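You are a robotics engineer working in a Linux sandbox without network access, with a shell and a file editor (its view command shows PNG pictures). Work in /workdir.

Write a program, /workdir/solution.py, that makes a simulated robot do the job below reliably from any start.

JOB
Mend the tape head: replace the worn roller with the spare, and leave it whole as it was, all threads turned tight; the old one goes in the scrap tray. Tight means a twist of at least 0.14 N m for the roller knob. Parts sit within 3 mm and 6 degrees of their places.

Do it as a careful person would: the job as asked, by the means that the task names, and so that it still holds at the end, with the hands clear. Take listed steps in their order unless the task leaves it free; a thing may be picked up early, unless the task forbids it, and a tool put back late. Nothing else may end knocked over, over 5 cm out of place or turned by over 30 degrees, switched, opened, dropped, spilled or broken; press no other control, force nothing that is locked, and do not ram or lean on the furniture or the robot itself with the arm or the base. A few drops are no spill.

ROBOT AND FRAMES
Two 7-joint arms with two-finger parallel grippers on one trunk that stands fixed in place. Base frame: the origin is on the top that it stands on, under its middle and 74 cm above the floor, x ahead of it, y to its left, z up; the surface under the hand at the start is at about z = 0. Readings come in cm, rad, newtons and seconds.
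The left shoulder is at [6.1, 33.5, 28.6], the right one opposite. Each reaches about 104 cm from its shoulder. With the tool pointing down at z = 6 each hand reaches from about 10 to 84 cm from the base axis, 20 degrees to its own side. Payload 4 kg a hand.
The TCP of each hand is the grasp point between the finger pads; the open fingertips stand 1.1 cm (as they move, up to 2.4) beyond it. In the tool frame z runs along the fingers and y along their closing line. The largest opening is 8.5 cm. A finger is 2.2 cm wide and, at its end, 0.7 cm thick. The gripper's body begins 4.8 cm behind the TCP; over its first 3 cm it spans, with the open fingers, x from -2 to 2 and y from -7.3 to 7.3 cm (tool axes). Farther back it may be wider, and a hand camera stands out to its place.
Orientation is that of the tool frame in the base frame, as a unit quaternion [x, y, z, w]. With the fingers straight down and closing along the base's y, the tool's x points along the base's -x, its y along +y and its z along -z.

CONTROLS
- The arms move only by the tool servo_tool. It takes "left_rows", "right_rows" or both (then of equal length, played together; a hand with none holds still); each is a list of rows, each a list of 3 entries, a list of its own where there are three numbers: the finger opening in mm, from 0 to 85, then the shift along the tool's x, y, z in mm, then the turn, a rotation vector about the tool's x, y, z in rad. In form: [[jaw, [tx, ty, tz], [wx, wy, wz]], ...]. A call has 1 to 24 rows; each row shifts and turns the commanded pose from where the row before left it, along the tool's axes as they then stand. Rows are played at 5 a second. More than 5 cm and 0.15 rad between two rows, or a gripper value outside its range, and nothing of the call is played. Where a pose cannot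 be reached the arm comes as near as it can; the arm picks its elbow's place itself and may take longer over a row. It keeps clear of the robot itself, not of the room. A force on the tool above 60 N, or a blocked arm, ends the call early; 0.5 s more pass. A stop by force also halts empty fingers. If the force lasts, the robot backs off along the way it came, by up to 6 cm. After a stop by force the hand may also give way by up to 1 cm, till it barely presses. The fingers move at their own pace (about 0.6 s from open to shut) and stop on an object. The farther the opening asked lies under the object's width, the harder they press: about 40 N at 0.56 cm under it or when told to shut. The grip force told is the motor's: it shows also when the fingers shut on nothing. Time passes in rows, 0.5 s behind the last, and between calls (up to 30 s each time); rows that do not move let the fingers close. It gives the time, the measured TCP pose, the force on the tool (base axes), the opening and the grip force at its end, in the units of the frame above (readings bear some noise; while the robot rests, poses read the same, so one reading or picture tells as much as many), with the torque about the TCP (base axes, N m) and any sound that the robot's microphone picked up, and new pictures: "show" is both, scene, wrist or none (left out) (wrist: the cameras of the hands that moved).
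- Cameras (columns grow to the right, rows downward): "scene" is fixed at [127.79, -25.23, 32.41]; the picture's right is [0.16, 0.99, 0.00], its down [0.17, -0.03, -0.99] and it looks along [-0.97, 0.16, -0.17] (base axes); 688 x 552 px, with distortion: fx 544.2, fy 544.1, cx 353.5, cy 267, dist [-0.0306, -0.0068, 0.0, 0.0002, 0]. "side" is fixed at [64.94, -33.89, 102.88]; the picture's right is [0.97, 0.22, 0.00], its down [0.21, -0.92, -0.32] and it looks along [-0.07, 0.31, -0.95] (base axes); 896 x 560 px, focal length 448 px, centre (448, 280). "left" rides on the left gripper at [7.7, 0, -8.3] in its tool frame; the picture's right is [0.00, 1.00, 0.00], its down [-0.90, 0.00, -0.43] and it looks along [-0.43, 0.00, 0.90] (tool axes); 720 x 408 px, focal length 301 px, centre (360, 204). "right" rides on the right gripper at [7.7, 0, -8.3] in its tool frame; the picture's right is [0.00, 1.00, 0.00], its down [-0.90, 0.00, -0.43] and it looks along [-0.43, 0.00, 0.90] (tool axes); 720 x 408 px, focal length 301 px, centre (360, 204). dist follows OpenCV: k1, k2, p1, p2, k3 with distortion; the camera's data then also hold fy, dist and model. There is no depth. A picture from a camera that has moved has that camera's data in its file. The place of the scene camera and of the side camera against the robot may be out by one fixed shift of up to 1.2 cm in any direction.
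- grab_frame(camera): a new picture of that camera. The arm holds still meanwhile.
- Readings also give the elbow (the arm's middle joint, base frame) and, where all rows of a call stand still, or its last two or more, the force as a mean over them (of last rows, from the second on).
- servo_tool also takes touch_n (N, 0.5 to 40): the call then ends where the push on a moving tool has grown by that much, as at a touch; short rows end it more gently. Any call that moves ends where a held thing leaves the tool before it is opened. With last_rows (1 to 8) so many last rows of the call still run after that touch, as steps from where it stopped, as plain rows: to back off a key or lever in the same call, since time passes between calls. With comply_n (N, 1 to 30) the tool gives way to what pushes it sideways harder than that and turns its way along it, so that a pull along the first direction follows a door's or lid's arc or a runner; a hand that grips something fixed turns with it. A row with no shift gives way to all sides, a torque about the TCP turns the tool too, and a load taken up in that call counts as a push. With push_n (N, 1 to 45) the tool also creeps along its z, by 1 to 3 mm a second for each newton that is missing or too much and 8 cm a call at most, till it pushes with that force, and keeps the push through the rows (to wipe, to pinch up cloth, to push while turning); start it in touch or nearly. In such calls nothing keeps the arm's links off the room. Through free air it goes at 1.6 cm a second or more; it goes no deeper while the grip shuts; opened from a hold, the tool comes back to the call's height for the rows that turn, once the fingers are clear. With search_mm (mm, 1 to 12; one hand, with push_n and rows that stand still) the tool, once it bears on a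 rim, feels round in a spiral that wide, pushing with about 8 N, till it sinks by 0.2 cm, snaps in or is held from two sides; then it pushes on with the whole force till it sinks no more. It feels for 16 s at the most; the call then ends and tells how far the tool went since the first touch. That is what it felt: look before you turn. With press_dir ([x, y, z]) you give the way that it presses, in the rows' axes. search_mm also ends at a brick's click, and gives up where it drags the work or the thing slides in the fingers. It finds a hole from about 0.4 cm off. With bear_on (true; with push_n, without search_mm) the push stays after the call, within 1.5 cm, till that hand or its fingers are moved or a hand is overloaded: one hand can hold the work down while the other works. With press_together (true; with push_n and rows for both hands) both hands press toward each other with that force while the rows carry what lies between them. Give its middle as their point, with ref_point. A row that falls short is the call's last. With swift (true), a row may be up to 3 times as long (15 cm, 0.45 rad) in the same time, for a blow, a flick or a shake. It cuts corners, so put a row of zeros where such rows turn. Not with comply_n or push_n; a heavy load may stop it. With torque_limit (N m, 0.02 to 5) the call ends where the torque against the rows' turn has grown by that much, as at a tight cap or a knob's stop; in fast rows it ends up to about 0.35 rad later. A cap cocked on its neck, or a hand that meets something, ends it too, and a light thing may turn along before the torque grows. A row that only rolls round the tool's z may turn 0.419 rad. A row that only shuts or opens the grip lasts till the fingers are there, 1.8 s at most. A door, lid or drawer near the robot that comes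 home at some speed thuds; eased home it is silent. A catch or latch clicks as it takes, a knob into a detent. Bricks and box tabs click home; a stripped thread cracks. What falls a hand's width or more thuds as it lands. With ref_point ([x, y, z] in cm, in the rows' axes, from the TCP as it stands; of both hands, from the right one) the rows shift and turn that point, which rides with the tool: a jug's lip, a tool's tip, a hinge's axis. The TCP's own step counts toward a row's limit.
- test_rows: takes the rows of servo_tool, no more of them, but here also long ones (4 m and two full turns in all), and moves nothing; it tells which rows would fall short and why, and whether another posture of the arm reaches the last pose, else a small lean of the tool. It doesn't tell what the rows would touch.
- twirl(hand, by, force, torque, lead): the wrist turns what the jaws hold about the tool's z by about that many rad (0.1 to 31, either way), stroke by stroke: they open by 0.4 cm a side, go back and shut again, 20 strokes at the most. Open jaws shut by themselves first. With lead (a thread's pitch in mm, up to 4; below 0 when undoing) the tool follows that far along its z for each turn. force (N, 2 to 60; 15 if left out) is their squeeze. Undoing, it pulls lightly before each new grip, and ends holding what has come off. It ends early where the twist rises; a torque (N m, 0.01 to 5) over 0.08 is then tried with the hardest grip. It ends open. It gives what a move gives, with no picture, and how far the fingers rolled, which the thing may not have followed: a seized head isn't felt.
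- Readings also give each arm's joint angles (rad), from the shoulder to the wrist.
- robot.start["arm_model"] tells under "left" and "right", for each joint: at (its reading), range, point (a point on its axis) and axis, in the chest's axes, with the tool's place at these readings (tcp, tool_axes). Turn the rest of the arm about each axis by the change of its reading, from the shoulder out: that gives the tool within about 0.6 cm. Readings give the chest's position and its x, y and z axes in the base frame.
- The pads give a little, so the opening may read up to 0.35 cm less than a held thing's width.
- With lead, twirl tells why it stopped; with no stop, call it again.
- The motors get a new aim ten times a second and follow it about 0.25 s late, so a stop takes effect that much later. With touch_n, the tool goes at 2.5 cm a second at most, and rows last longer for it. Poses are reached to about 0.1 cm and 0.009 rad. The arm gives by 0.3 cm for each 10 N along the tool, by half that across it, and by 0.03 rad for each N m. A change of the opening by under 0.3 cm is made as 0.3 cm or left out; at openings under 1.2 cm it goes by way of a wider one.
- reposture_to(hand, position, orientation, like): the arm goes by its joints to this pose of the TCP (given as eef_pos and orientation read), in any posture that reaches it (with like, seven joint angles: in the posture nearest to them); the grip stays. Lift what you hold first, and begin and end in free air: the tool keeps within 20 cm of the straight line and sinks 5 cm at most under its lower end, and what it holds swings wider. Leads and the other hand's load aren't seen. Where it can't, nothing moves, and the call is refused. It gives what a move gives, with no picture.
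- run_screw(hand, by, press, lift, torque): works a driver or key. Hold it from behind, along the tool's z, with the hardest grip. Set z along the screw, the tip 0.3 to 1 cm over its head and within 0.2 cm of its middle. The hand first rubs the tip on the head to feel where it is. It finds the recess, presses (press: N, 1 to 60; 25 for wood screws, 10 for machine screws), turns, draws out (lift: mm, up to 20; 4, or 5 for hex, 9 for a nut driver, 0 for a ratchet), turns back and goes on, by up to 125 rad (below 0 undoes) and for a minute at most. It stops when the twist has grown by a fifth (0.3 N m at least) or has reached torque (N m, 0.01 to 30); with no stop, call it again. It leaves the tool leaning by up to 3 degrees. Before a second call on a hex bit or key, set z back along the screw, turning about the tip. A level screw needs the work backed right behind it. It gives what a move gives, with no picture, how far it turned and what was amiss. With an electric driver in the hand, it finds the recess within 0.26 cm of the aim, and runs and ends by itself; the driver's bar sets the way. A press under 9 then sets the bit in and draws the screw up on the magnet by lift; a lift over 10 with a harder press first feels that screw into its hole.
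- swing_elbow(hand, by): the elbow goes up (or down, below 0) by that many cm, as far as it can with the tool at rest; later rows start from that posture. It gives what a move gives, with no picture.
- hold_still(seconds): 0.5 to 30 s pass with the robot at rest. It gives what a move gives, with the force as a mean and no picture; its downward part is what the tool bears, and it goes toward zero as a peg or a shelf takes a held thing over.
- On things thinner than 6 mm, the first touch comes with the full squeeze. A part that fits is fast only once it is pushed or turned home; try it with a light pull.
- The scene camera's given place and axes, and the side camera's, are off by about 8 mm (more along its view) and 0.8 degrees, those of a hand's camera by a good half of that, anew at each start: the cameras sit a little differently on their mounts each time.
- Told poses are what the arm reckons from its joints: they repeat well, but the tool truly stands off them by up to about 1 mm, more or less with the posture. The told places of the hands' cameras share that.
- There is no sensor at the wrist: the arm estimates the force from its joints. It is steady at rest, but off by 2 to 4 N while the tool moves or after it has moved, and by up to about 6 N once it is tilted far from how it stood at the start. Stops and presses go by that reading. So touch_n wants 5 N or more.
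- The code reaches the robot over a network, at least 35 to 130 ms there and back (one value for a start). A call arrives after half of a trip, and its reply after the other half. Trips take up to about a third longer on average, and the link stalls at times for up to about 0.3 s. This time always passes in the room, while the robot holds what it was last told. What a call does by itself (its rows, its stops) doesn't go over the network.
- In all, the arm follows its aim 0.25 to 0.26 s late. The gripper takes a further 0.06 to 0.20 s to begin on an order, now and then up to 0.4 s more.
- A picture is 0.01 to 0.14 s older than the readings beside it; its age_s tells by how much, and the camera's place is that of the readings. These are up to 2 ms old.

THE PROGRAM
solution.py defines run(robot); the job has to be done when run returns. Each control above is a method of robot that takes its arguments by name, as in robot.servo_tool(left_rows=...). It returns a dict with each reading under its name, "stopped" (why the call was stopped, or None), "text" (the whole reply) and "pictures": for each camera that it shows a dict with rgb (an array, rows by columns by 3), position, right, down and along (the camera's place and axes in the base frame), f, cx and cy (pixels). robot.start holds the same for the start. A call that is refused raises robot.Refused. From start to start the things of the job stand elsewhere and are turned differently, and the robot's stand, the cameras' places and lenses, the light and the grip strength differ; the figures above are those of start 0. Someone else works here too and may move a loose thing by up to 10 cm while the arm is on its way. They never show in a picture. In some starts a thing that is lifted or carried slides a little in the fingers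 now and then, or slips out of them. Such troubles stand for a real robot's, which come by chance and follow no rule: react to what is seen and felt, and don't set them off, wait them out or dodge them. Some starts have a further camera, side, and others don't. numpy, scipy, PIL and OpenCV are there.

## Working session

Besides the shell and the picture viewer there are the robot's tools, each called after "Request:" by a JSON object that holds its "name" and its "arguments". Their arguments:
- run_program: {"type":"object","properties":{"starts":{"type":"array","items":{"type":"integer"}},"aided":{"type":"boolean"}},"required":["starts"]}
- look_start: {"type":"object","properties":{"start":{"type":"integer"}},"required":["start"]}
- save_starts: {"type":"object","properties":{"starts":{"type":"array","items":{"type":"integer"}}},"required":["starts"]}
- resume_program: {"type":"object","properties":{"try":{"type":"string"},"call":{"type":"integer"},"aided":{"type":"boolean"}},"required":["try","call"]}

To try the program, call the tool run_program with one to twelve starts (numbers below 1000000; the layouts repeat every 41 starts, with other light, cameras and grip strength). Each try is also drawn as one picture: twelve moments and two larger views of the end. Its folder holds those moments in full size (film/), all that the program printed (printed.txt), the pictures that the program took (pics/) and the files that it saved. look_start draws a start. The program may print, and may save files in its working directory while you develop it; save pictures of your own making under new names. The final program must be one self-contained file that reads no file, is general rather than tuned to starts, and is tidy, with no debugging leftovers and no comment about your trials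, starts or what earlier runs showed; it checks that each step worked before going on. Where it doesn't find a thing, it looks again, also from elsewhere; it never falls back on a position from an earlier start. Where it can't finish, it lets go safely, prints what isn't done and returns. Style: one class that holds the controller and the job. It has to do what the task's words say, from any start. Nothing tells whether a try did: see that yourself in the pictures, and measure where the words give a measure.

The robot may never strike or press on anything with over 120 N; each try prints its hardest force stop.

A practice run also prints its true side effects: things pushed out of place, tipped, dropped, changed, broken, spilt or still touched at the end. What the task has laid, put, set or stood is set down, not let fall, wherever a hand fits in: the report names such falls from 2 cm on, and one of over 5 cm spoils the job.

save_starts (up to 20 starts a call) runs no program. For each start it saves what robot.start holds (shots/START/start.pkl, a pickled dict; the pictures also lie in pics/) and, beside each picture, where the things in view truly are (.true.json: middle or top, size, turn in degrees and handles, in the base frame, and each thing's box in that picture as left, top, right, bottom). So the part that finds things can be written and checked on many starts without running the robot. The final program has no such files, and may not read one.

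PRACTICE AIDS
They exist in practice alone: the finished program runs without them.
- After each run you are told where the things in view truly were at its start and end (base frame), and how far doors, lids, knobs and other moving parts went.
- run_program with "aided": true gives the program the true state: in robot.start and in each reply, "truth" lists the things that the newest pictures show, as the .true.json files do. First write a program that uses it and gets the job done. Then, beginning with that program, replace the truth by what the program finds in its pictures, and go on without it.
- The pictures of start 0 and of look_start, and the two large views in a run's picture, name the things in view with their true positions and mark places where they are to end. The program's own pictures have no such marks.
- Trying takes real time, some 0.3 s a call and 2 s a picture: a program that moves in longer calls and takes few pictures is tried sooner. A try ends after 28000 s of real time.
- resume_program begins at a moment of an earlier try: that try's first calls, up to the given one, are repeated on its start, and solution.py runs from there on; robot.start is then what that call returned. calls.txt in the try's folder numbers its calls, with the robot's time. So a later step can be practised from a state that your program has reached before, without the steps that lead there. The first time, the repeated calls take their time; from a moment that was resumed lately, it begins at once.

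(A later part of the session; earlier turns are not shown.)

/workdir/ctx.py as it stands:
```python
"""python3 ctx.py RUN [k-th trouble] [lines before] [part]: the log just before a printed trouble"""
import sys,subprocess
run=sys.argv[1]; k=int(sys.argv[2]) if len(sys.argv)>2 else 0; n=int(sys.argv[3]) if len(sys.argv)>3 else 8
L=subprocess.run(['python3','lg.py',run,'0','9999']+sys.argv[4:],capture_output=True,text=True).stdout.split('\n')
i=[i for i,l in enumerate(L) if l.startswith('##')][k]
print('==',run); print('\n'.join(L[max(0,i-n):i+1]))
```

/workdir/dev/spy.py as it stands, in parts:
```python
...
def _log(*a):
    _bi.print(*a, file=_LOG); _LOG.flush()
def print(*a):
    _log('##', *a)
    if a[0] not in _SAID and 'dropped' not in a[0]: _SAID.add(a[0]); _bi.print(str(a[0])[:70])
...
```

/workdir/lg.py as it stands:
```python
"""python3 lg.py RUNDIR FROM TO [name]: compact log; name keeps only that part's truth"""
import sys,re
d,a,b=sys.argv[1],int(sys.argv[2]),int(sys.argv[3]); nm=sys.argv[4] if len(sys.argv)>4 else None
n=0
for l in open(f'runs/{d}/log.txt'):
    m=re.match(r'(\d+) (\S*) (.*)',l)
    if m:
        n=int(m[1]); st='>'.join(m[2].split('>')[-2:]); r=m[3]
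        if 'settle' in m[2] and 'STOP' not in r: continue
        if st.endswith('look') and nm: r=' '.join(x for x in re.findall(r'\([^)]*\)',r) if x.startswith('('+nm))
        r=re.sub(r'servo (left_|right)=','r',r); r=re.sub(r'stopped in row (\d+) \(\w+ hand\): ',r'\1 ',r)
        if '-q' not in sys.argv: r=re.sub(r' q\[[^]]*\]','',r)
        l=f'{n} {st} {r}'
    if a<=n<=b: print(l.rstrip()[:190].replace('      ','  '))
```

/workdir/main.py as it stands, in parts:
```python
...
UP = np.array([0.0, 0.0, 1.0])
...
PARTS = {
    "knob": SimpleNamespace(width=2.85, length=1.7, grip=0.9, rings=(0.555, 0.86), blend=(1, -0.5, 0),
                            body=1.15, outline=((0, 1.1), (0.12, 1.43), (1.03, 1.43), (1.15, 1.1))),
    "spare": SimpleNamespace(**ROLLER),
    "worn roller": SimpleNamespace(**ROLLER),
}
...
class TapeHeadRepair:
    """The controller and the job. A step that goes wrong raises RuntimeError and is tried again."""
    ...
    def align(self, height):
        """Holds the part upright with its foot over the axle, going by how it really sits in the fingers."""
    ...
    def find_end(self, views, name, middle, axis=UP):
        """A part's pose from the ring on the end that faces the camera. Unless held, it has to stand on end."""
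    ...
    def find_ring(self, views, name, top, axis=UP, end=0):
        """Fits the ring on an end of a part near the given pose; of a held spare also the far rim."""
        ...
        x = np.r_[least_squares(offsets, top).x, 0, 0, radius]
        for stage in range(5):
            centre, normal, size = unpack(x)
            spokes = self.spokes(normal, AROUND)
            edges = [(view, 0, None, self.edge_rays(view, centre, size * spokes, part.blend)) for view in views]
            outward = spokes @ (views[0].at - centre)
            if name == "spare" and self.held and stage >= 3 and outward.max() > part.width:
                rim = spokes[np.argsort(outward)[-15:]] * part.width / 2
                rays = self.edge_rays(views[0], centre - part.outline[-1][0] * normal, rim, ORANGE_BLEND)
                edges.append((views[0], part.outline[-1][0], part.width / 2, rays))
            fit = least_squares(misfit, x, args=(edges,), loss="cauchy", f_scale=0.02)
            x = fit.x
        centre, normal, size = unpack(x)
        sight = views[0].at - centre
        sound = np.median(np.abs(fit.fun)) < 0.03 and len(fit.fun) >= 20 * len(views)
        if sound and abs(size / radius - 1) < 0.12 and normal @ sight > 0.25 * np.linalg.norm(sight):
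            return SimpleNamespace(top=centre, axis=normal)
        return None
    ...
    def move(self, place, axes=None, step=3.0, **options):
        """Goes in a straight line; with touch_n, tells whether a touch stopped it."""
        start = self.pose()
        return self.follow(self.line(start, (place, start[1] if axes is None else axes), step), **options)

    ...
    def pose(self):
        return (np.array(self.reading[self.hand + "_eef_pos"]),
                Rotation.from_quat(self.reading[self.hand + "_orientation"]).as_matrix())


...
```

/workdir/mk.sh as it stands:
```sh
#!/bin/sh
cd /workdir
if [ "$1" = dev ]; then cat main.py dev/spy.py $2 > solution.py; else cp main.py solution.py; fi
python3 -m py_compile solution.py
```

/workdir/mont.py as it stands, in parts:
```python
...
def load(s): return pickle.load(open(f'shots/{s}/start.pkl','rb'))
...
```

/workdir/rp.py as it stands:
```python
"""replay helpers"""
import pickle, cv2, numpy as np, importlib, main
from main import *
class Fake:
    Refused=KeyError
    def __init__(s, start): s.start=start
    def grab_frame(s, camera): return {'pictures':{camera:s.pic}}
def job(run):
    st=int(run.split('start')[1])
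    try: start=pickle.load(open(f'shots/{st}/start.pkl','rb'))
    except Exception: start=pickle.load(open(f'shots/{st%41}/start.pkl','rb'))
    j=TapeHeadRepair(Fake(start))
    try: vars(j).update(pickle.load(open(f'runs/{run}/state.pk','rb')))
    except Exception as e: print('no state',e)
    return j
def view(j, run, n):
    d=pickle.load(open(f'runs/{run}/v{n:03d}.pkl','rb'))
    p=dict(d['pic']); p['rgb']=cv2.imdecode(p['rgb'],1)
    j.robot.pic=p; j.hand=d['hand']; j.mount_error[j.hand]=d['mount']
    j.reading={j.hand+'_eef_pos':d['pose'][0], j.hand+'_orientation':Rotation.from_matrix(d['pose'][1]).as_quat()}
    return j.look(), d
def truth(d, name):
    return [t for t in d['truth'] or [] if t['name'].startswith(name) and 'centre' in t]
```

```bash
cd /workdir && sed -i 's/centre - part.outline\[-1\]\[0\] \* normal, rim, ORANGE_BLEND)/centre - part.length * normal, rim, ORANGE_BLEND)/; s/edges.append((views\[0\], part.outline\[-1\]\[0\], part.width \/ 2, rays))/edges.append((views[0], part.length, part.width \/ 2, rays))/' main.py; cat > t10.py <<'EOF'
"""align error: (estimated part - estimated axle) - (true part - true axle), last align frames"""
from rp import *
import glob,re,os,sys,collections
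import importlib.util
spec=importlib.util.spec_from_file_location('v2','dev/main_v2.py'); v2=importlib.util.module_from_spec(spec); spec.loader.exec_module(v2)
for run in sorted(os.listdir('runs')):
    if not run.startswith(sys.argv[1]): continue
    j=job(run); last={}; ax=None
    for f in sorted(glob.glob(f'runs/{run}/v*.pkl')):
        n=int(f[-7:-4]); d=pickle.load(open(f,'rb'))
        if ax is None and truth(d,'worn'): ax=np.array(truth(d,'worn')[0]['centre'])
        if 'align' in d['stack']: last['knob' if 'knob' in d['stack'] else 'spare']=n
    out=[]
    for name,n in last.items():
        v,d=view(j,run,n); tcp,R=j.pose()
        t=min([t for t in d['truth'] if 'centre' in t],key=lambda t:np.linalg.norm(t['centre']-tcp)); mid=np.array(t['centre']); j.held=True
        r=j.find_end([v],name,mid,UP)
        k=v2.TapeHeadRepair(j.robot); vars(k).update(vars(j)); r2=k.find_ring([v],name,mid+UP*PARTS[name].length/2,UP)
        f=lambda r: np.round((r.top-j.axle-(mid-ax))[:2],2)
        out.append(f"{name} new{f(r)} old{f(r2)} rad {j.ring_radius[name]:.3f}")
    print(run,*out)
EOF
python3 t10.py 016
```

```text
016_start0 spare new[0.12 0.07] old[0.11 0.07] rad 0.873 knob new[-0.05 -0.02] old[-0.08  0.04] rad 0.550
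016_start12 spare new[-0.1 -0. ] old[-0.1  0. ] rad 0.863 knob new[ 0.05 -0.17] old[-0.02 -0.02] rad 0.544
016_start13 spare new[0.06 0.  ] old[0.06 0.  ] rad 0.875 knob new[ 0.03 -0.02] old[ 0.02 -0.05] rad 0.557
016_start14 spare new[-0.07  0.  ] old[-0.07  0.  ] rad 0.873 knob new[ 0.02 -0.15] old[ 0.01 -0.13] rad 0.553
016_start19
016_start20 spare new[0.17 0.1 ] old[0.17 0.1 ] rad 0.873 knob new[0.03 0.08] old[-0.01  0.13] rad 0.551
016_start24 spare new[-0.14 -0.01] old[-0.14 -0.01] rad 0.870 knob new[-0.01 -0.07] old[ 0.02 -0.01] rad 0.550
016_start3 spare new[ 0.05 -0.01] old[ 0.05 -0.01] rad 0.877 knob new[ 0.02 -0.02] old[ 0.03 -0.04] rad 0.557
016_start33
016_start36
016_start5 spare new[-0.08  0.01] old[-0.08  0.01] rad 0.875 knob new[ 0.   -0.03] old[ 0.02 -0.08] rad 0.559
016_start7 spare new[0.03 0.01] old[0.02 0.01] rad 0.877 knob new[0.03 0.09] old[-0.01  0.04] rad 0.559
```

```bash
cd /workdir && cat > dev/offset.py <<'EOF'
# practice harness: misaligns the part after align()
def dev_run(j):
    rng = np.random.default_rng(int(abs(j.reading['left_eef_pos'][0]*1000 + j.reading['right_eef_pos'][1]*77777)))
    todo = {'spare': [rng.choice([0.25, 0.35, 0.5])], 'knob': [0.5, 0.4, 0.3, 0.2]}; align = j.align
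    def sab(height):
        align(height)
        if todo[j.held.name]:
            d = todo[j.held.name].pop(0); a = rng.uniform(0, 6.28)
            _log('## OFFSET', j.held.name, d, round(a, 1))
            j.move(j.pose()[0] + d*np.array([np.cos(a), np.sin(a), 0]))
    j.align = sab
    j.run()
EOF
./mk.sh dev dev/offset.py
```

```text
(no output)
```

Request:
{"name": "run_program", "arguments": {"starts": [19,33,11,25,35,40,39,18,23,34,28,10], "aided": true}}

```text
start 19: the program ran to its end; ended at 682 s after 252 calls; force stops 0; side effects: none; picture: runs/018_start19/film.png
truly, at the start (base frame, cm): spare middle [7.7, -11.0, 2.5], turned -47.0 degrees; wiping roller middle [21.0, -8.5, 4.3], turned -90.0 degrees; roller knob middle [21.0, 8.5, 7.8], turned -90.0 degrees; roller knob middle [21.0, -8.5, 7.8], turned -90.0 degrees; worn roller middle [21.0, 8.5, 4.3], turned -90.0 degrees; scrap tray top [22.7, 26.4, 0.4], turned -92.0 degrees; tape head leaflet middle [50.6, -6.0, 13.3], turned -105.0 degrees; scrap tray middle [22.7, 26.4, 1.5], turned -92.0 degrees
truly, at the end (base frame, cm): spare middle [21.0, 8.5, 4.3], turned -50.0 degrees; wiping roller middle [21.0, -8.5, 4.3], turned -90.0 degrees; roller knob middle [21.0, 8.5, 7.8], turned 161.0 degrees; roller knob middle [21.0, -8.5, 7.8], turned -90.0 degrees; worn roller middle [22.2, 26.1, 2.9], turned -108.0 degrees; scrap tray top [22.7, 26.4, 0.4], turned -92.0 degrees; tape head leaflet middle [50.6, -6.0, 13.3], turned -105.0 degrees
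fit_knob: the thread has not caught
The knob held a twist of 0.36 N m.
The tape head is mended.

start 33: the program ran to its end; ended at 778 s after 302 calls; force stops 0; side effects: none; picture: runs/018_start33/film.png
truly, at the start (base frame, cm): spare middle [9.1, -22.3, 2.5], turned -91.0 degrees; wiping roller middle [21.0, -8.5, 4.3], turned -90.0 degrees; roller knob middle [21.0, 8.5, 7.8], turned -90.0 degrees; roller knob middle [21.0, -8.5, 7.8], turned -90.0 degrees; worn roller middle [21.0, 8.5, 4.3], turned -90.0 degrees; scrap tray top [27.5, 31.5, 0.4], turned -104.0 degrees; tape head leaflet middle [56.2, 11.1, 13.3], turned -106.0 degrees; scrap tray middle [27.5, 31.5, 1.5], turned -104.0 degrees
truly, at the end (base frame, cm): spare middle [21.0, 8.5, 4.3], turned -99.0 degrees; wiping roller middle [21.0, -8.5, 4.3], turned -90.0 degrees; roller knob middle [21.0, 8.5, 7.8], turned -130.0 degrees; roller knob middle [21.0, -8.5, 7.8], turned -90.0 degrees; worn roller middle [27.0, 31.0, 2.9], turned -129.0 degrees; scrap tray top [27.5, 31.6, 0.4], turned -104.0 degrees
fit_knob: the thread has not caught
The knob held a twist of 0.54 N m.
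The tape head is mended.

start 11: the program ran to its end; ended at 800 s after 295 calls; force stops 0; side effects: none; picture: runs/018_start11/film.png
truly, at the start (base frame, cm): spare middle [22.9, 10.3, 2.5], turned 12.0 degrees; wiping roller middle [41.5, 9.0, 4.3], turned 180.0 degrees; roller knob middle [58.5, 9.0, 7.8], turned 180.0 degrees; roller knob middle [41.5, 9.0, 7.8], turned 180.0 degrees; worn roller middle [58.5, 9.0, 4.3], turned 180.0 degrees; scrap tray top [78.7, -0.2, 0.4], turned 177.0 degrees; tape head leaflet middle [61.6, -22.2, 13.3], turned -177.0 degrees
truly, at the end (base frame, cm): spare middle [58.5, 9.0, 4.3], turned 41.0 degrees; wiping roller middle [41.5, 9.0, 4.3], turned 180.0 degrees; roller knob middle [58.5, 9.0, 7.8], turned -51.0 degrees; roller knob middle [41.5, 9.0, 7.8], turned 180.0 degrees; worn roller middle [78.1, 0.1, 2.9], turned 156.0 degrees; scrap tray top [78.7, -0.2, 0.4], turned 177.0 degrees
fit_knob: the thread has not caught
The knob held a twist of 0.38 N m.
The tape head is mended.

start 25: the program ran to its end; ended at 727 s after 269 calls; force stops 0; side effects: none; picture: runs/018_start25/film.png
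truly, at the start (base frame, cm): spare middle [56.5, 18.5, 2.5], turned 127.0 degrees; wiping roller middle [41.5, 9.0, 4.3], turned 180.0 degrees; roller knob middle [58.5, 9.0, 7.8], turned 180.0 degrees; roller knob middle [41.5, 9.0, 7.8], turned 180.0 degrees; worn roller middle [58.5, 9.0, 4.3], turned 180.0 degrees; scrap tray top [73.9, 12.4, 0.4], turned 168.0 degrees; tape head leaflet middle [58.0, -23.3, 13.3], turned 172.0 degrees
truly, at the end (base frame, cm): spare middle [58.5, 9.0, 4.3], turned 118.0 degrees; wiping roller middle [41.5, 9.0, 4.3], turned 180.0 degrees; roller knob middle [58.5, 9.0, 7.8], turned 120.0 degrees; roller knob middle [41.5, 9.0, 7.8], turned 180.0 degrees; worn roller middle [74.0, 13.0, 2.9], turned 148.0 degrees; scrap tray top [73.9, 12.4, 0.4], turned 168.0 degrees
fit_spare: the spare does not go on the axle
fit_knob: the thread has not caught
The knob held a twist of 0.42 N m.
The tape head is mended.

start 35: the program ran to its end; ended at 714 s after 252 calls; force stops 0; side effects: none; picture: runs/018_start35/film.png
truly, at the start (base frame, cm): spare middle [53.1, 15.8, 2.5], turned 28.0 degrees; wiping roller middle [41.5, 9.0, 4.3], turned 180.0 degrees; roller knob middle [58.5, 9.0, 7.8], turned 180.0 degrees; roller knob middle [41.5, 9.0, 7.8], turned 180.0 degrees; worn roller middle [58.5, 9.0, 4.3], turned 180.0 degrees; scrap tray top [81.2, 9.9, 0.4], turned 168.0 degrees; tape head leaflet middle [59.4, -24.3, 13.3], turned -162.0 degrees
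truly, at the end (base frame, cm): spare middle [58.5, 8.9, 4.3], turned 23.0 degrees; wiping roller middle [41.5, 9.0, 4.3], turned 180.0 degrees; roller knob middle [58.5, 9.0, 7.8], turned 70.0 degrees; roller knob middle [41.5, 9.0, 7.8], turned 180.0 degrees; worn roller middle [81.0, 10.1, 2.9], turned 136.0 degrees; scrap tray top [81.3, 9.9, 0.4], turned 168.0 degrees
fit_knob: the thread has not caught
The knob held a twist of 0.43 N m.
The tape head is mended.

start 40: the program ran to its end; ended at 814 s after 439 calls; force stops 0; side effects: none; picture: runs/018_start40/film.png
truly, at the start (base frame, cm): spare middle [43.3, 20.1, 2.5], turned -160.0 degrees; wiping roller middle [41.5, 9.0, 4.3], turned 180.0 degrees; roller knob middle [58.5, 9.0, 7.8], turned 180.0 degrees; roller knob middle [41.5, 9.0, 7.8], turned 180.0 degrees; worn roller middle [58.5, 9.0, 4.3], turned 180.0 degrees; scrap tray top [75.9, 16.3, 0.4], turned -158.0 degrees; tape head leaflet middle [58.9, -19.7, 13.3], turned -174.0 degrees
truly, at the end (base frame, cm): spare middle [58.5, 9.0, 4.3], turned 101.0 degrees; wiping roller middle [41.5, 9.0, 4.3], turned 180.0 degrees; roller knob middle [53.1, 21.9, 0.9], turned 62.0 degrees; roller knob middle [41.5, 9.0, 7.8], turned 180.0 degrees; worn roller middle [75.0, 16.1, 2.9], turned -175.0 degrees; scrap tray top [75.9, 16.3, 0.4], turned -158.0 degrees
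fit_spare: the spare is not seen in the fingers
fit_knob: the thread has not caught
Not done: screw the knob tight.
set_aside: something is under the knob

start 39: the program ran to its end; ended at 808 s after 317 calls; force stops 0; side effects: none; picture: runs/018_start39/film.png
truly, at the start (base frame, cm): spare middle [28.5, -17.8, 2.5], turned -128.0 degrees; wiping roller middle [21.0, -8.5, 4.3], turned -90.0 degrees; roller knob middle [21.0, 8.5, 7.8], turned -90.0 degrees; roller knob middle [21.0, -8.5, 7.8], turned -90.0 degrees; worn roller middle [21.0, 8.5, 4.3], turned -90.0 degrees; scrap tray top [24.8, 22.6, 0.4], turned -74.0 degrees; tape head leaflet middle [55.7, -5.1, 13.3], turned -71.0 degrees; scrap tray middle [24.8, 22.6, 1.5], turned -74.0 degrees
truly, at the end (base frame, cm): spare middle [21.0, 8.5, 4.3], turned -93.0 degrees; wiping roller middle [21.0, -8.5, 4.3], turned -90.0 degrees; roller knob middle [21.0, 8.5, 7.8], turned 79.0 degrees; roller knob middle [21.0, -8.5, 7.8], turned -90.0 degrees; worn roller middle [25.0, 22.1, 2.9], turned -95.0 degrees; scrap tray top [24.8, 22.6, 0.4], turned -74.0 degrees; tape head leaflet middle [55.7, -5.1, 13.3], turned -71.0 degrees
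fit_spare: the spare does not go on the axle
fit_knob: the thread has not caught
The knob held a twist of 0.45 N m.
The tape head is mended.

start 18: the program ran to its end; ended at 826 s after 363 calls; force stops 0; side effects: none; picture: runs/018_start18/film.png
truly, at the start (base frame, cm): spare middle [84.7, -8.0, 2.5], turned -19.0 degrees; wiping roller middle [68.5, -9.0, 4.3], turned 0.0 degrees; roller knob middle [51.5, -9.0, 7.8], turned 0.0 degrees; roller knob middle [68.5, -9.0, 7.8], turned 0.0 degrees; worn roller middle [51.5, -9.0, 4.3], turned 0.0 degrees; scrap tray top [32.5, 8.0, 0.4], turned -11.0 degrees; scrap tray middle [32.5, 8.0, 1.5], turned -11.0 degrees; tape head leaflet middle [71.1, 18.0, 13.3], turned -8.0 degrees
truly, at the end (base frame, cm): spare middle [51.5, -9.0, 4.3], turned 59.0 degrees; wiping roller middle [68.5, -9.0, 4.3], turned 0.0 degrees; roller knob middle [51.5, -9.0, 7.8], turned -52.0 degrees; roller knob middle [68.5, -9.0, 7.8], turned 0.0 degrees; worn roller middle [31.9, 7.9, 2.9], turned 34.0 degrees; scrap tray top [32.5, 8.0, 0.4], turned -11.0 degrees
fit_spare: stopped in row 8 (right hand): the held thing left the tool
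fit_knob: the thread has not caught
The knob held a twist of 0.37 N m.
The tape head is mended.

start 23: the program ran to its end; ended at 816 s after 354 calls; force stops 0; side effects: none; picture: runs/018_start23/film.png
truly, at the start (base frame, cm): spare middle [84.8, -9.5, 2.5], turned 48.0 degrees; wiping roller middle [63.5, -9.0, 4.3], turned 0.0 degrees; roller knob middle [46.5, -9.0, 7.8], turned 0.0 degrees; roller knob middle [63.5, -9.0, 7.8], turned 0.0 degrees; worn roller middle [46.5, -9.0, 4.3], turned 0.0 degrees; scrap tray top [22.1, 6.4, 0.4], turned 31.0 degrees; tape head leaflet middle [62.5, 24.6, 13.3], turned -2.0 degrees; scrap tray middle [22.1, 6.4, 1.5], turned 31.0 degrees
truly, at the end (base frame, cm): spare middle [46.5, -9.1, 4.3], turned 57.0 degrees; wiping roller middle [63.5, -9.0, 4.3], turned 0.0 degrees; roller knob middle [46.5, -9.0, 7.8], turned -149.0 degrees; roller knob middle [63.5, -9.0, 7.8], turned 0.0 degrees; worn roller middle [21.9, 5.8, 2.9], turned 43.0 degrees; scrap tray top [22.1, 6.4, 0.4], turned 31.0 degrees
fit_spare: the spare does not go on the axle
fit_knob: the thread has not caught
The knob held a twist of 0.37 N m.
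The tape head is mended.

start 34: the program ran to its end; ended at 698 s after 256 calls; force stops 0; side effects: none; picture: runs/018_start34/film.png
truly, at the start (base frame, cm): spare middle [86.4, -3.5, 2.5], turned 115.0 degrees; wiping roller middle [68.5, -9.0, 4.3], turned 0.0 degrees; roller knob middle [51.5, -9.0, 7.8], turned 0.0 degrees; roller knob middle [68.5, -9.0, 7.8], turned 0.0 degrees; worn roller middle [51.5, -9.0, 4.3], turned 0.0 degrees; scrap tray top [36.6, -6.2, 0.4], turned 33.0 degrees; scrap tray middle [36.6, -6.2, 1.5], turned 33.0 degrees; tape head leaflet middle [60.5, 28.6, 13.3], turned 8.0 degrees
truly, at the end (base frame, cm): spare middle [51.5, -9.0, 4.3], turned 124.0 degrees; wiping roller middle [68.5, -9.0, 4.3], turned 0.0 degrees; roller knob middle [51.5, -9.0, 7.8], turned -99.0 degrees; roller knob middle [68.5, -9.0, 7.8], turned 0.0 degrees; worn roller middle [35.9, -6.1, 2.9], turned 47.0 degrees; scrap tray top [36.6, -6.2, 0.4], turned 33.0 degrees
fit_knob: the thread has not caught
The knob held a twist of 0.45 N m.
The tape head is mended.

start 28: the program ran to its end; ended at 778 s after 300 calls; force stops 0; side effects: none; picture: runs/018_start28/film.png
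truly, at the start (base frame, cm): spare middle [80.8, -5.4, 2.5], turned 99.0 degrees; wiping roller middle [68.5, -9.0, 4.3], turned 0.0 degrees; roller knob middle [51.5, -9.0, 7.8], turned 0.0 degrees; roller knob middle [68.5, -9.0, 7.8], turned 0.0 degrees; worn roller middle [51.5, -9.0, 4.3], turned 0.0 degrees; scrap tray top [38.2, -7.7, 0.4], turned 22.0 degrees; tape head leaflet middle [60.9, 24.5, 13.3], turned 16.0 degrees; scrap tray middle [38.2, -7.7, 1.5], turned 22.0 degrees
truly, at the end (base frame, cm): spare middle [51.5, -9.0, 4.3], turned 106.0 degrees; wiping roller middle [68.5, -9.0, 4.3], turned 0.0 degrees; roller knob middle [51.5, -9.0, 7.8], turned 167.0 degrees; roller knob middle [68.5, -9.0, 7.8], turned 0.0 degrees; worn roller middle [38.1, -8.1, 2.9], turned 33.0 degrees; scrap tray top [38.2, -7.7, 0.4], turned 22.0 degrees
fit_knob: the thread has not caught
The knob held a twist of 0.51 N m.
The tape head is mended.

start 10: the program ran to its end; ended at 841 s after 402 calls; force stops 0; side effects: none; picture: runs/018_start10/film.png
truly, at the start (base frame, cm): spare middle [79.8, -13.6, 2.5], turned -95.0 degrees; wiping roller middle [68.5, -14.0, 4.3], turned 0.0 degrees; roller knob middle [51.5, -14.0, 7.8], turned 0.0 degrees; roller knob middle [68.5, -14.0, 7.8], turned 0.0 degrees; worn roller middle [51.5, -14.0, 4.3], turned 0.0 degrees; scrap tray top [29.8, -15.9, 0.4], turned 31.0 degrees; tape head leaflet middle [64.0, 14.4, 13.3], turned -4.0 degrees; scrap tray middle [29.8, -15.9, 1.5], turned 31.0 degrees
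truly, at the end (base frame, cm): spare middle [51.4, -14.0, 4.3], turned -161.0 degrees; wiping roller middle [68.5, -14.0, 4.3], turned 0.0 degrees; roller knob middle [51.5, -14.0, 7.8], turned -72.0 degrees; roller knob middle [68.5, -14.0, 7.8], turned 0.0 degrees; worn roller middle [29.1, -15.9, 2.9], turned 48.0 degrees; scrap tray top [29.8, -15.9, 0.4], turned 31.0 degrees
fit_spare: stopped in row 7 (right hand): the held thing left the tool
fit_knob: the thread has not caught
The knob held a twist of 0.40 N m.
The tape head is mended.
```

```bash
cd /workdir; for r in 19 33 11 25 35 40 39 18 23 34 28 10; do echo "== $r: $(grep -a '^##' runs/018_start$r/log.txt | sed 's/## //; s/fit_knob: the thread has not caught/NO/; s/OFFSET //; s/The knob held a twist of//; s/The tape head is mended.//' | cut -c1-60 | tr '\n' '|')"; done; python3 ctx.py 018_start40 12 14 roll
```

```text
== 19: spare 0.25 1.3|knob 0.5 1.9|NO|knob 0.4 4.0| 0.36 N m.||
== 33: spare 0.35 2.1|knob 0.5 0.3|NO|knob 0.4 0.7|NO|knob 0.3 4.3|NO|knob 0.2 6.1| 0.54 N m.||
== 11: spare 0.5 1.8|knob 0.5 0.2|NO|knob 0.4 0.4|NO|knob 0.3 0.4|NO|knob 0.2 0.4|NO|NO|NO| 0.38 N m.||
== 25: spare 0.5 5.7|fit_spare: the spare does not go on the axle|knob 0.5 1.9|NO|knob 0.4 3.5|NO|knob 0.3 4.8|NO|knob 0.2 3.5| 0.42 N m.||
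== 35: spare 0.35 4.8|knob 0.5 3.3|NO|knob 0.4 0.4|NO|knob 0.3 1.4|NO|knob 0.2 3.8| 0.43 N m.||
== 40: fit_spare: the spare is not seen in the fingers|fit_spare: the spare is not seen in the fingers|fit_spare: the spare is not seen in the fingers|fit_spare: the spare is not seen in the fingers|fit_spare: the spare is not seen in the fingers|fit_spare: the spare is not seen in the fingers|fit_spare: the spare is not seen in the fingers|fit_spare: the spare is not seen in the fingers|spare 0.25 1.3|knob 0.5 1.6|NO|knob 0.4 3.8|NO|knob 0.3 2.6|NO|knob 0.2 1.0|NO|NO|NO|NO|NO|NO|NO|NO|NO|Not done: screw the knob tight.|set_aside: something is under the knob|set_aside: something is under the knob|set_aside: something is under the knob|
== 39: spare 0.35 1.4|fit_spare: the spare does not go on the axle|knob 0.5 3.6|NO|knob 0.4 6.2|NO|knob 0.3 3.4| 0.45 N m.||
== 18: fit_spare: stopped in row 8 (right hand): the held thing lef|spare 0.25 3.8|knob 0.5 0.7|NO|knob 0.4 0.1|NO|knob 0.3 3.6|NO|knob 0.2 3.6|NO| 0.37 N m.||
== 23: spare 0.25 0.6|fit_spare: the spare does not go on the axle|knob 0.5 5.2|NO|knob 0.4 1.6|NO|knob 0.3 1.9|NO|knob 0.2 6.2|NO| 0.37 N m.||
== 34: spare 0.25 2.5|knob 0.5 1.4|NO|knob 0.4 4.8| 0.45 N m.||
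== 28: spare 0.35 4.7|knob 0.5 6.2|NO|knob 0.4 3.9|NO|knob 0.3 5.8|NO|knob 0.2 1.6|NO| 0.51 N m.||
== 10: fit_spare: stopped in row 7 (right hand): the held thing lef|spare 0.35 1.4|knob 0.5 5.9|NO|knob 0.4 1.6|NO|knob 0.3 2.3|NO|knob 0.2 0.3|NO| 0.40 N m.||
== 018_start40
238 back_off hold_ secon=1.0 t483 p[58.61,9.54,10.94] F[-0.1,0.0,-0.1] Tz-0.03 g2.8/34.2
239 back_off>move r7 touch=15 t485 p[58.56,9.49,14.04] F[-1.2,0.7,0.8] Tz0.01 g2.8/33.7
241 start_thread>travel r24 t490 p[58.49,9.01,15.92] F[-0.2,0.9,1.1] Tz-0.13 g2.8/33.4
242 start_thread>travel r5 t492 p[58.62,9.02,13.07] F[-0.1,1.0,0.4] Tz-0.1 g2.8/33.4
243 measure_load>look (roller,[58.6,8.9,11.3],1,135.0)
  find_end {top: [58.59,8.91,12.12],axis: [-0.02,0.01,1.0]}
244 align>move r5 touch=8 t494 p[58.57,9.1,10.75] F[-1.6,1.3,0.1] Tz0.06 g2.8/34.0
245 measure_load>look (roller,[58.5,9.0,9.0],1,135.0)
  find_end {top: [58.54,8.95,9.8],axis: [-0.01,0.01,1.0]}
## OFFSET knob 0.4 3.8
246 start_thread>move r1 t494 p[58.28,8.84,10.83] F[-0.8,1.1,0.1] Tz0.06 g2.8/33.7
247 lower_to>move r8 touch=5 t496 p[58.28,8.85,10.38] F[0.0,1.9,2.1] Tz0.02 g2.8/33.3 STOP 5 the force on the tool changed by as much
248 fit_knob>start_thread r15 push_=4 t501 p[58.37,8.91,10.33] F[0.0,2.1,4.1] Tz0.0 g2.8/33.7
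249 start_thread>move r9 touch=8 t503 p[58.29,8.89,11.05] F[-1.3,1.7,-1.4] Tz-0.2 g2.8/33.7
## fit_knob: the thread has not caught
```

```bash
cd /workdir && python3 ctx.py 018_start40 18 16 roll; python3 ctx.py 018_start40 19 13 roll;  python3 ctx.py 018_start40 0 14 spare; tail -1 runs/018_start40/log.txt; python3 ctx.py 018_start40 27 10 roll
```

```text
== 018_start40
284 lower_to>move r7 touch=5 t564 p[58.65,9.09,9.35] F[-0.6,0.3,0.4] Tz0.04 g2.76/32.6 STOP 5 the force on the tool changed by as much
285 fit_knob>start_thread r15 push_=4 t569 p[58.64,9.13,9.23] F[-1.2,-0.3,5.0] Tz0.09 g2.76/32.0
286 start_thread>move r9 touch=8 t571 p[58.64,9.13,9.95] F[-1.8,0.4,0.7] Tz-0.08 g2.76/32.0
## fit_knob: the thread has not caught
287 back_off hold_ secon=1.0 t573 p[58.63,9.14,9.9] F[-1.8,0.3,0.5] Tz-0.07 g2.76/32.4
288 back_off>move r9 touch=15 t575 p[58.65,9.1,14.06] F[-1.5,1.0,0.5] Tz-0.11 g2.76/32.5
290 start_thread>travel r24 t581 p[58.54,9.02,14.97] F[-2.3,1.5,0.3] Tz0.02 g2.76/32.2
291 start_thread>travel r5 t582 p[58.54,9.02,12.91] F[0.6,2.0,-0.3] Tz-0.08 g2.76/32.7
292 measure_load>look (roller,[58.4,8.9,12.7],1,137.0)
  find_end {top: [58.45,8.87,13.51],axis: [0.01,0.03,1.0]}
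293 align>move r8 touch=8 t585 p[58.57,9.15,9.3] F[-1.5,0.6,0.9] Tz-0.03 g2.76/32.4
294 measure_load>look (roller,[58.5,9.0,9.1],1,137.0)
  find_end {top: [58.5,8.99,9.89],axis: [0.01,0.03,1.0]}
295 lower_to>move r8 touch=5 t586 p[58.6,9.11,9.21] F[-1.3,0.5,2.0] Tz-0.07 g2.76/32.3 STOP 4 the force on the tool changed by as much
296 fit_knob>start_thread r15 push_=4 t591 p[58.63,9.08,9.21] F[-0.4,0.9,4.8] Tz-0.04 g2.76/32.1
297 start_thread>move r9 touch=8 t594 p[58.57,9.12,9.9] F[0.0,1.7,0.9] Tz-0.04 g2.76/32.3
## fit_knob: the thread has not caught
== 018_start40
## fit_knob: the thread has not caught
298 back_off hold_ secon=1.0 t595 p[58.57,9.13,9.9] F[-0.1,1.8,1.0] Tz-0.04 g2.76/31.9
299 back_off>move r9 touch=15 t597 p[58.61,9.14,14.04] F[-1.2,0.0,0.2] Tz-0.23 g2.76/32.8
301 start_thread>travel r24 t603 p[58.61,9.05,14.04] F[-2.0,1.5,0.2] Tz-0.07 g2.76/31.9
302 start_thread>travel r4 t604 p[58.51,8.94,12.96] F[-0.5,0.7,0.3] Tz0.0 g2.76/32.2
303 measure_load>look (roller,[58.4,8.8,12.8],1,136.0)
  find_end {top: [58.44,8.81,13.55],axis: [0.01,0.02,1.0]}
304 align>move r8 touch=8 t606 p[58.62,9.18,9.2] F[-2.4,0.9,1.2] Tz0.04 g2.76/32.4
305 measure_load>look (roller,[58.5,9.0,9.0],1,137.0)
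  find_end {top: [58.57,9.02,9.8],axis: [0.01,0.03,1.0]}
306 lower_to>move r7 touch=5 t608 p[58.61,9.19,9.2] F[-2.8,0.9,1.0] Tz0.04 g2.76/32.7 STOP 3 the force on the tool changed by as much
307 fit_knob>start_thread r15 push_=4 t613 p[58.58,9.17,9.2] F[-0.9,-0.2,3.1] Tz-0.31 g2.76/32.2
308 start_thread>move r9 touch=8 t615 p[58.62,9.17,9.97] F[-1.8,0.5,0.1] Tz-0.03 g2.76/31.6
## fit_knob: the thread has not caught
== 018_start40
128 pick>move r13 touch=8 t374 p[43.36,20.08,3.57] F[-0.8,0.8,-0.3] Tz0.01 g5.63/0.1
130 has_moved>look (spare,[43.3,20.1,2.5],0,-160.0)
  has_moved False
131 pick>set_jaw r2 t376 p[43.3,20.17,3.5] F[-1.3,0.3,0.7] Tz-0.06 g4.51/0.1
132 pick>set_jaw r2 t378 p[43.31,20.16,3.5] F[-1.6,0.5,0.7] Tz-0.05 g3.95/7.8
133 pick>move r2 t379 p[43.34,20.11,4.06] F[-0.5,1.5,-0.5] Tz-0.03 g3.95/6.9
134 squeeze>set_jaw r2 t380 p[43.34,20.12,4.02] F[-0.4,1.5,-0.3] Tz-0.03 g3.92/32.2
135 pick>move r3 t381 p[43.34,20.15,6.54] F[0.5,2.3,3.1] Tz-0.16 g3.88/8.7
136 measure_load>look (spare,[43.4,20.1,2.6],2,-154.0)
  find_end {top: [43.46,20.19,5.06],axis: [0.0,0.02,1.0]}
  stance {place: [58.55,9.0,5.3],turn: 0.0,lean: -0.01,room: 1.4,score: 1.2}
138 fit_spare>travel r13 t385 p[58.49,8.99,15.39] F[-0.7,0.9,0.8] Tz-0.19 g3.85/34.2
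139 measure_load>look (spare,[58.6,9.0,10.9],2,-160.0)
  find_end {top: [58.5,9.07,13.37],axis: [-0.02,0.02,1.0]}
## fit_spare: the spare is not seen in the fingers
axle [58.55, 9.0, 0.0] mount [-0.073, 0.262, -0.106, -0.005, -0.001, -0.005]
== 018_start40
415 withdraw>back_off hold_ secon=1.0 t768 p[53.22,22.07,2.45] F[-1.8,1.0,2.3] Tz0.01 g2.73/32.1
416 back_off>move r24 touch=15 t773 p[53.09,21.99,13.99] F[-1.3,1.6,-0.3] Tz-0.08 g2.73/31.5
  stance {place: [53.0,22.0,3.5],turn: 0.0,lean: 0.02,room: 2.39,score: 1.2}
418 carry_to>travel r6 t775 p[53.23,21.92,7.94] F[1.6,1.1,0.6] Tz-0.22 g2.73/31.8
419 measure_load>look (roller,[53.0,22.0,8.6],0,62.0)
  find_end {top: [52.98,22.04,9.37],axis: [-0.0,0.0,1.0]}
420 lower_to>move r24 touch=6 t781 p[53.13,21.94,3.15] F[-1.0,0.4,1.7] Tz-0.02 g2.73/31.6
421 lower_to>move r24 touch=6 t783 p[53.28,21.92,2.45] F[0.3,1.6,2.9] Tz-0.28 g2.73/31.5 STOP 7 the force on the tool changed by as much
422 measure_load>look (roller,[53.1,22.0,3.1],0,62.0)
  find_end {top: [53.07,22.04,3.92],axis: [-0.01,0.0,1.0]}
## set_aside: something is under the knob
```

```bash
cd /workdir && python3 lg.py 018_start40 205 420 roll | grep -a -v 'travel\|back_off' | awk '{print substr($0,1,118)}' | grep -a -v 'look (' | sed 's/the force on the tool changed by as much//; s/find_end //' | head -120
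```

```text
  stance {place: [56.91,5.38,14.0],turn: 0.0,lean: 0.0,room: 3.3,score: 1.2}
  {top: [58.56,9.06,6.77],axis: [0.0,0.0,1.0]}
  stance {place: [57.51,29.95,14.0],turn: 0.0,lean: 0.0,room: 10.24,score: 1.2}
  stance {place: [56.42,22.02,14.0],turn: 0.0,lean: 0.0,room: 7.23,score: 1.2}
  {top: [56.99,25.97,1.67],axis: [0.0,0.0,1.0]}
  grasp_stance [{place: [56.99,25.97,2.57],turn: 0.0,lean: 0.0,room: 1.47,score: 1.2},2.85]
217 pick>set_jaw r2 t455 p[56.4,21.99,13.9] F[0.1,1.6,0.9] Tz-0.13 g4.48/0.1
  has_moved False
221 pick>move r12 touch=8 t459 p[57.02,25.94,2.56] F[0.0,1.3,0.8] Tz-0.12 g4.48/0.1
  has_moved False
223 pick>set_jaw r2 t461 p[57.06,25.92,2.6] F[-0.8,1.3,-0.2] Tz-0.19 g3.39/0.0
224 pick>set_jaw r2 t462 p[57.07,25.91,2.61] F[-0.7,1.4,-0.1] Tz-0.18 g2.8/20.1
225 pick>move r2 t463 p[56.97,26.02,3.18] F[-1.0,2.3,-0.1] Tz-0.2 g2.8/20.3
226 squeeze>set_jaw r2 t464 p[56.98,26.01,3.17] F[-1.0,2.3,-0.1] Tz-0.21 g2.8/33.8
227 pick>move r3 t465 p[57.02,25.95,5.58] F[-0.5,1.1,0.7] Tz-0.06 g2.8/33.9
  {top: [56.92,26.04,4.66],axis: [0.0,0.01,1.0]}
  {top: [58.46,8.95,12.02],axis: [-0.02,-0.0,1.0]}
232 align>move r5 touch=8 t472 p[58.61,9.04,10.7] F[-0.2,0.1,0.7] Tz-0.06 g2.8/33.7
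  {top: [58.56,8.97,9.78],axis: [-0.01,-0.0,1.0]}
## OFFSET knob 0.5 1.6
234 start_thread>move r1 t472 p[58.57,9.55,10.7] F[0.6,0.8,0.2] Tz0.1 g2.8/33.6
235 lower_to>move r7 touch=5 t474 p[58.59,9.53,10.38] F[0.0,1.1,2.1] Tz0.11 g2.8/34.0 STOP 4 the force on the tool cha
236 fit_knob>start_thread r15 push_=4 t479 p[58.66,9.5,10.4] F[0.0,0.9,4.0] Tz-0.24 g2.8/33.8
237 start_thread>move r9 touch=8 t481 p[58.61,9.51,10.9] F[-0.3,-0.2,0.8] Tz-0.1 g2.8/33.7
## fit_knob: the thread has not caught
  {top: [58.59,8.91,12.12],axis: [-0.02,0.01,1.0]}
244 align>move r5 touch=8 t494 p[58.57,9.1,10.75] F[-1.6,1.3,0.1] Tz0.06 g2.8/34.0
  {top: [58.54,8.95,9.8],axis: [-0.01,0.01,1.0]}
## OFFSET knob 0.4 3.8
246 start_thread>move r1 t494 p[58.28,8.84,10.83] F[-0.8,1.1,0.1] Tz0.06 g2.8/33.7
247 lower_to>move r8 touch=5 t496 p[58.28,8.85,10.38] F[0.0,1.9,2.1] Tz0.02 g2.8/33.3 STOP 5 the force on the tool cha
248 fit_knob>start_thread r15 push_=4 t501 p[58.37,8.91,10.33] F[0.0,2.1,4.1] Tz0.0 g2.8/33.7
249 start_thread>move r9 touch=8 t503 p[58.29,8.89,11.05] F[-1.3,1.7,-1.4] Tz-0.2 g2.8/33.7
## fit_knob: the thread has not caught
  {top: [58.55,8.87,12.02],axis: [-0.01,0.0,1.0]}
256 align>move r5 touch=8 t516 p[58.57,9.06,10.72] F[-0.6,1.2,1.0] Tz0.16 g2.8/33.6
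  {top: [58.51,8.99,9.85],axis: [-0.01,-0.0,1.0]}
## OFFSET knob 0.3 2.6
258 start_thread>move r1 t517 p[58.36,9.28,10.84] F[-0.7,0.4,0.3] Tz-0.03 g2.8/34.2
259 lower_to>move r8 touch=5 t518 p[58.33,9.19,10.39] F[-1.5,0.8,1.7] Tz0.18 g2.8/33.5 STOP 5 the force on the tool ch
260 fit_knob>start_thread r15 push_=4 t523 p[58.37,9.28,10.39] F[-0.5,1.3,4.7] Tz0.07 g2.8/33.5
261 start_thread>move r9 touch=8 t526 p[58.33,9.3,11.08] F[0.0,0.5,1.3] Tz0.05 g2.8/33.9
## fit_knob: the thread has not caught
  {top: [58.52,8.93,12.33],axis: [0.0,0.0,1.0]}
268 align>move r6 touch=8 t538 p[58.5,9.09,10.5] F[-0.7,0.7,0.5] Tz-0.12 g2.8/33.2
  {top: [58.5,9.03,9.84],axis: [0.0,0.0,1.0]}
## OFFSET knob 0.2 1.0
270 start_thread>move r1 t539 p[58.69,9.25,10.45] F[-1.2,0.7,1.4] Tz0.08 g2.8/32.9
271 lower_to>move r7 touch=5 t541 p[58.68,9.28,10.13] F[-1.1,1.0,1.5] Tz-0.03 g2.8/33.9 STOP 5 the force on the tool c
272 fit_knob>start_thread r15 push_=4 t546 p[58.69,9.28,10.12] F[-0.2,1.5,3.6] Tz0.03 g2.8/33.1
273 start_thread>move r9 touch=8 t548 p[58.65,9.33,10.7] F[-0.5,0.9,0.6] Tz-0.04 g2.8/32.8
## fit_knob: the thread has not caught
  {top: [58.5,8.98,13.01],axis: [-0.0,-0.0,1.0]}
280 align>move r7 touch=8 t561 p[58.61,9.02,9.82] F[-2.3,0.5,0.6] Tz0.02 g2.76/32.6
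  {top: [58.56,8.89,9.84],axis: [-0.0,-0.0,1.0]}
282 align>move r1 touch=8 t562 p[58.64,9.15,9.8] F[-0.8,-0.5,-0.7] Tz-0.11 g2.76/33.0
  {top: [58.59,9.01,9.78],axis: [-0.0,-0.0,1.0]}
284 lower_to>move r7 touch=5 t564 p[58.65,9.09,9.35] F[-0.6,0.3,0.4] Tz0.04 g2.76/32.6 STOP 5 the force on the tool ch
285 fit_knob>start_thread r15 push_=4 t569 p[58.64,9.13,9.23] F[-1.2,-0.3,5.0] Tz0.09 g2.76/32.0
286 start_thread>move r9 touch=8 t571 p[58.64,9.13,9.95] F[-1.8,0.4,0.7] Tz-0.08 g2.76/32.0
## fit_knob: the thread has not caught
  {top: [58.45,8.87,13.51],axis: [0.01,0.03,1.0]}
293 align>move r8 touch=8 t585 p[58.57,9.15,9.3] F[-1.5,0.6,0.9] Tz-0.03 g2.76/32.4
  {top: [58.5,8.99,9.89],axis: [0.01,0.03,1.0]}
295 lower_to>move r8 touch=5 t586 p[58.6,9.11,9.21] F[-1.3,0.5,2.0] Tz-0.07 g2.76/32.3 STOP 4 the force on the tool ch
296 fit_knob>start_thread r15 push_=4 t591 p[58.63,9.08,9.21] F[-0.4,0.9,4.8] Tz-0.04 g2.76/32.1
297 start_thread>move r9 touch=8 t594 p[58.57,9.12,9.9] F[0.0,1.7,0.9] Tz-0.04 g2.76/32.3
## fit_knob: the thread has not caught
  {top: [58.44,8.81,13.55],axis: [0.01,0.02,1.0]}
304 align>move r8 touch=8 t606 p[58.62,9.18,9.2] F[-2.4,0.9,1.2] Tz0.04 g2.76/32.4
  {top: [58.57,9.02,9.8],axis: [0.01,0.03,1.0]}
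306 lower_to>move r7 touch=5 t608 p[58.61,9.19,9.2] F[-2.8,0.9,1.0] Tz0.04 g2.76/32.7 STOP 3 the force on the tool cha
307 fit_knob>start_thread r15 push_=4 t613 p[58.58,9.17,9.2] F[-0.9,-0.2,3.1] Tz-0.31 g2.76/32.2
308 start_thread>move r9 touch=8 t615 p[58.62,9.17,9.97] F[-1.8,0.5,0.1] Tz-0.03 g2.76/31.6
## fit_knob: the thread has not caught
  {top: [58.5,8.84,13.57],axis: [0.01,0.02,1.0]}
315 align>move r8 touch=8 t628 p[58.57,9.21,9.22] F[-0.4,0.7,1.5] Tz0.0 g2.76/32.0
  {top: [58.53,9.08,9.81],axis: [0.01,0.02,1.0]}
317 align>move r1 touch=8 t629 p[58.57,9.03,9.21] F[0.1,2.0,1.7] Tz0.02 g2.76/32.3
  {top: [58.52,8.9,9.81],axis: [0.01,0.02,1.0]}
319 align>move r1 touch=8 t630 p[58.57,9.2,9.22] F[-0.5,1.1,1.8] Tz-0.2 g2.76/32.5
  {top: [58.52,9.04,9.81],axis: [0.01,0.02,1.0]}
321 lower_to>move r7 touch=5 t632 p[58.56,9.2,9.22] F[-0.7,1.2,2.0] Tz-0.22 g2.76/32.0 STOP 3 the force on the tool ch
322 fit_knob>start_thread r15 push_=4 t636 p[58.59,9.15,9.23] F[-2.5,-2.0,4.0] Tz-0.11 g2.76/32.5
323 start_thread>move r9 touch=8 t639 p[58.58,9.18,9.85] F[-1.2,0.8,0.4] Tz-0.02 g2.76/32.2
## fit_knob: the thread has not caught
  {top: [58.4,8.85,13.6],axis: [0.01,0.03,1.0]}
330 align>move r8 touch=8 t652 p[58.69,9.17,9.22] F[-0.8,-0.8,-0.5] Tz0.14 g2.76/32.3
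  {top: [58.62,9.05,9.82],axis: [0.01,0.03,1.0]}
332 align>move r1 touch=8 t653 p[58.58,9.1,9.23] F[-0.7,-0.4,0.0] Tz0.25 g2.76/32.6
  {top: [58.52,8.95,9.84],axis: [0.01,0.03,1.0]}
334 lower_to>move r8 touch=5 t654 p[58.58,9.13,9.21] F[-0.7,-0.4,0.1] Tz0.04 g2.76/32.1 STOP 4 the force on the tool c
335 fit_knob>start_thread r15 push_=4 t659 p[58.52,9.13,9.21] F[-2.1,0.8,3.5] Tz-0.03 g2.76/32.6
336 start_thread>move r9 touch=8 t662 p[58.57,9.14,9.94] F[-0.3,0.3,-0.5] Tz-0.13 g2.76/32.3
## fit_knob: the thread has not caught
  {top: [58.44,8.8,13.6],axis: [0.01,0.02,1.0]}
343 align>move r8 touch=8 t675 p[58.59,9.21,9.22] F[-0.9,1.1,1.4] Tz-0.14 g2.76/32.3
  {top: [58.54,9.07,10.24],axis: [0.01,0.02,1.0]}
345 align>move r1 touch=8 t676 p[58.62,9.19,9.22] F[-0.5,0.6,0.6] Tz0.03 g2.76/32.3 STOP 1 the force on the tool chang
  {top: [58.56,9.03,10.23],axis: [0.01,0.02,1.0]}
347 align>move r1 touch=8 t677 p[58.62,9.19,9.22] F[-2.7,1.8,7.1] Tz0.01 g2.76/31.9
  {top: [58.57,9.05,10.23],axis: [0.01,0.02,1.0]}
349 align>move r1 touch=8 t678 p[58.62,9.19,9.22] F[-4.3,3.5,13.5] Tz-0.01 g2.76/31.7
  {top: [58.56,9.04,10.23],axis: [0.01,0.02,1.0]}
351 align>move r1 touch=8 t679 p[58.6,9.19,9.23] F[-1.2,0.9,1.4] Tz0.09 g2.76/32.0 STOP 1 the force on the tool change
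  {top: [58.54,9.04,10.24],axis: [0.01,0.02,1.0]}
353 align>move r1 touch=8 t680 p[58.58,9.2,9.22] F[-0.9,1.4,1.5] Tz-0.01 g2.76/31.8 STOP 1 the force on the tool chang
  {top: [58.52,9.06,10.23],axis: [0.01,0.02,1.0]}
355 align>move r1 touch=8 t682 p[58.62,9.17,9.22] F[-0.1,0.8,0.5] Tz-0.11 g2.76/31.9 STOP 1 the force on the tool chan
  {top: [58.57,9.01,10.23],axis: [0.01,0.02,1.0]}
357 align>move r1 touch=8 t683 p[58.63,9.17,9.22] F[-2.4,2.0,7.1] Tz-0.12 g2.76/32.2
358 lower_to>move r10 touch=5 t684 p[58.6,9.18,9.22] F[-0.8,1.7,1.6] Tz0.01 g2.76/32.2 STOP 3 the force on the tool ch
359 fit_knob>start_thread r15 push_=4 t689 p[58.58,9.09,9.21] F[-0.9,-1.2,3.2] Tz0.08 g2.76/31.9
360 start_thread>move r9 touch=8 t691 p[58.54,9.17,9.94] F[-1.2,1.0,0.8] Tz-0.09 g2.76/32.4
## fit_knob: the thread has not caught
  {top: [58.45,8.8,14.18],axis: [0.01,0.02,1.0]}
367 align>move r9 touch=8 t705 p[58.67,9.12,9.22] F[-2.6,1.4,1.4] Tz0.1 g2.73/31.3 STOP 9 the force on the tool change
  {top: [58.6,8.94,10.46],axis: [0.01,0.02,1.0]}
369 align>move r2 touch=8 t706 p[58.68,9.12,9.22] F[-0.8,1.3,1.1] Tz-0.08 g2.73/32.0 STOP 2 the force on the tool chan
  {top: [58.6,8.94,10.46],axis: [0.01,0.02,1.0]}
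```

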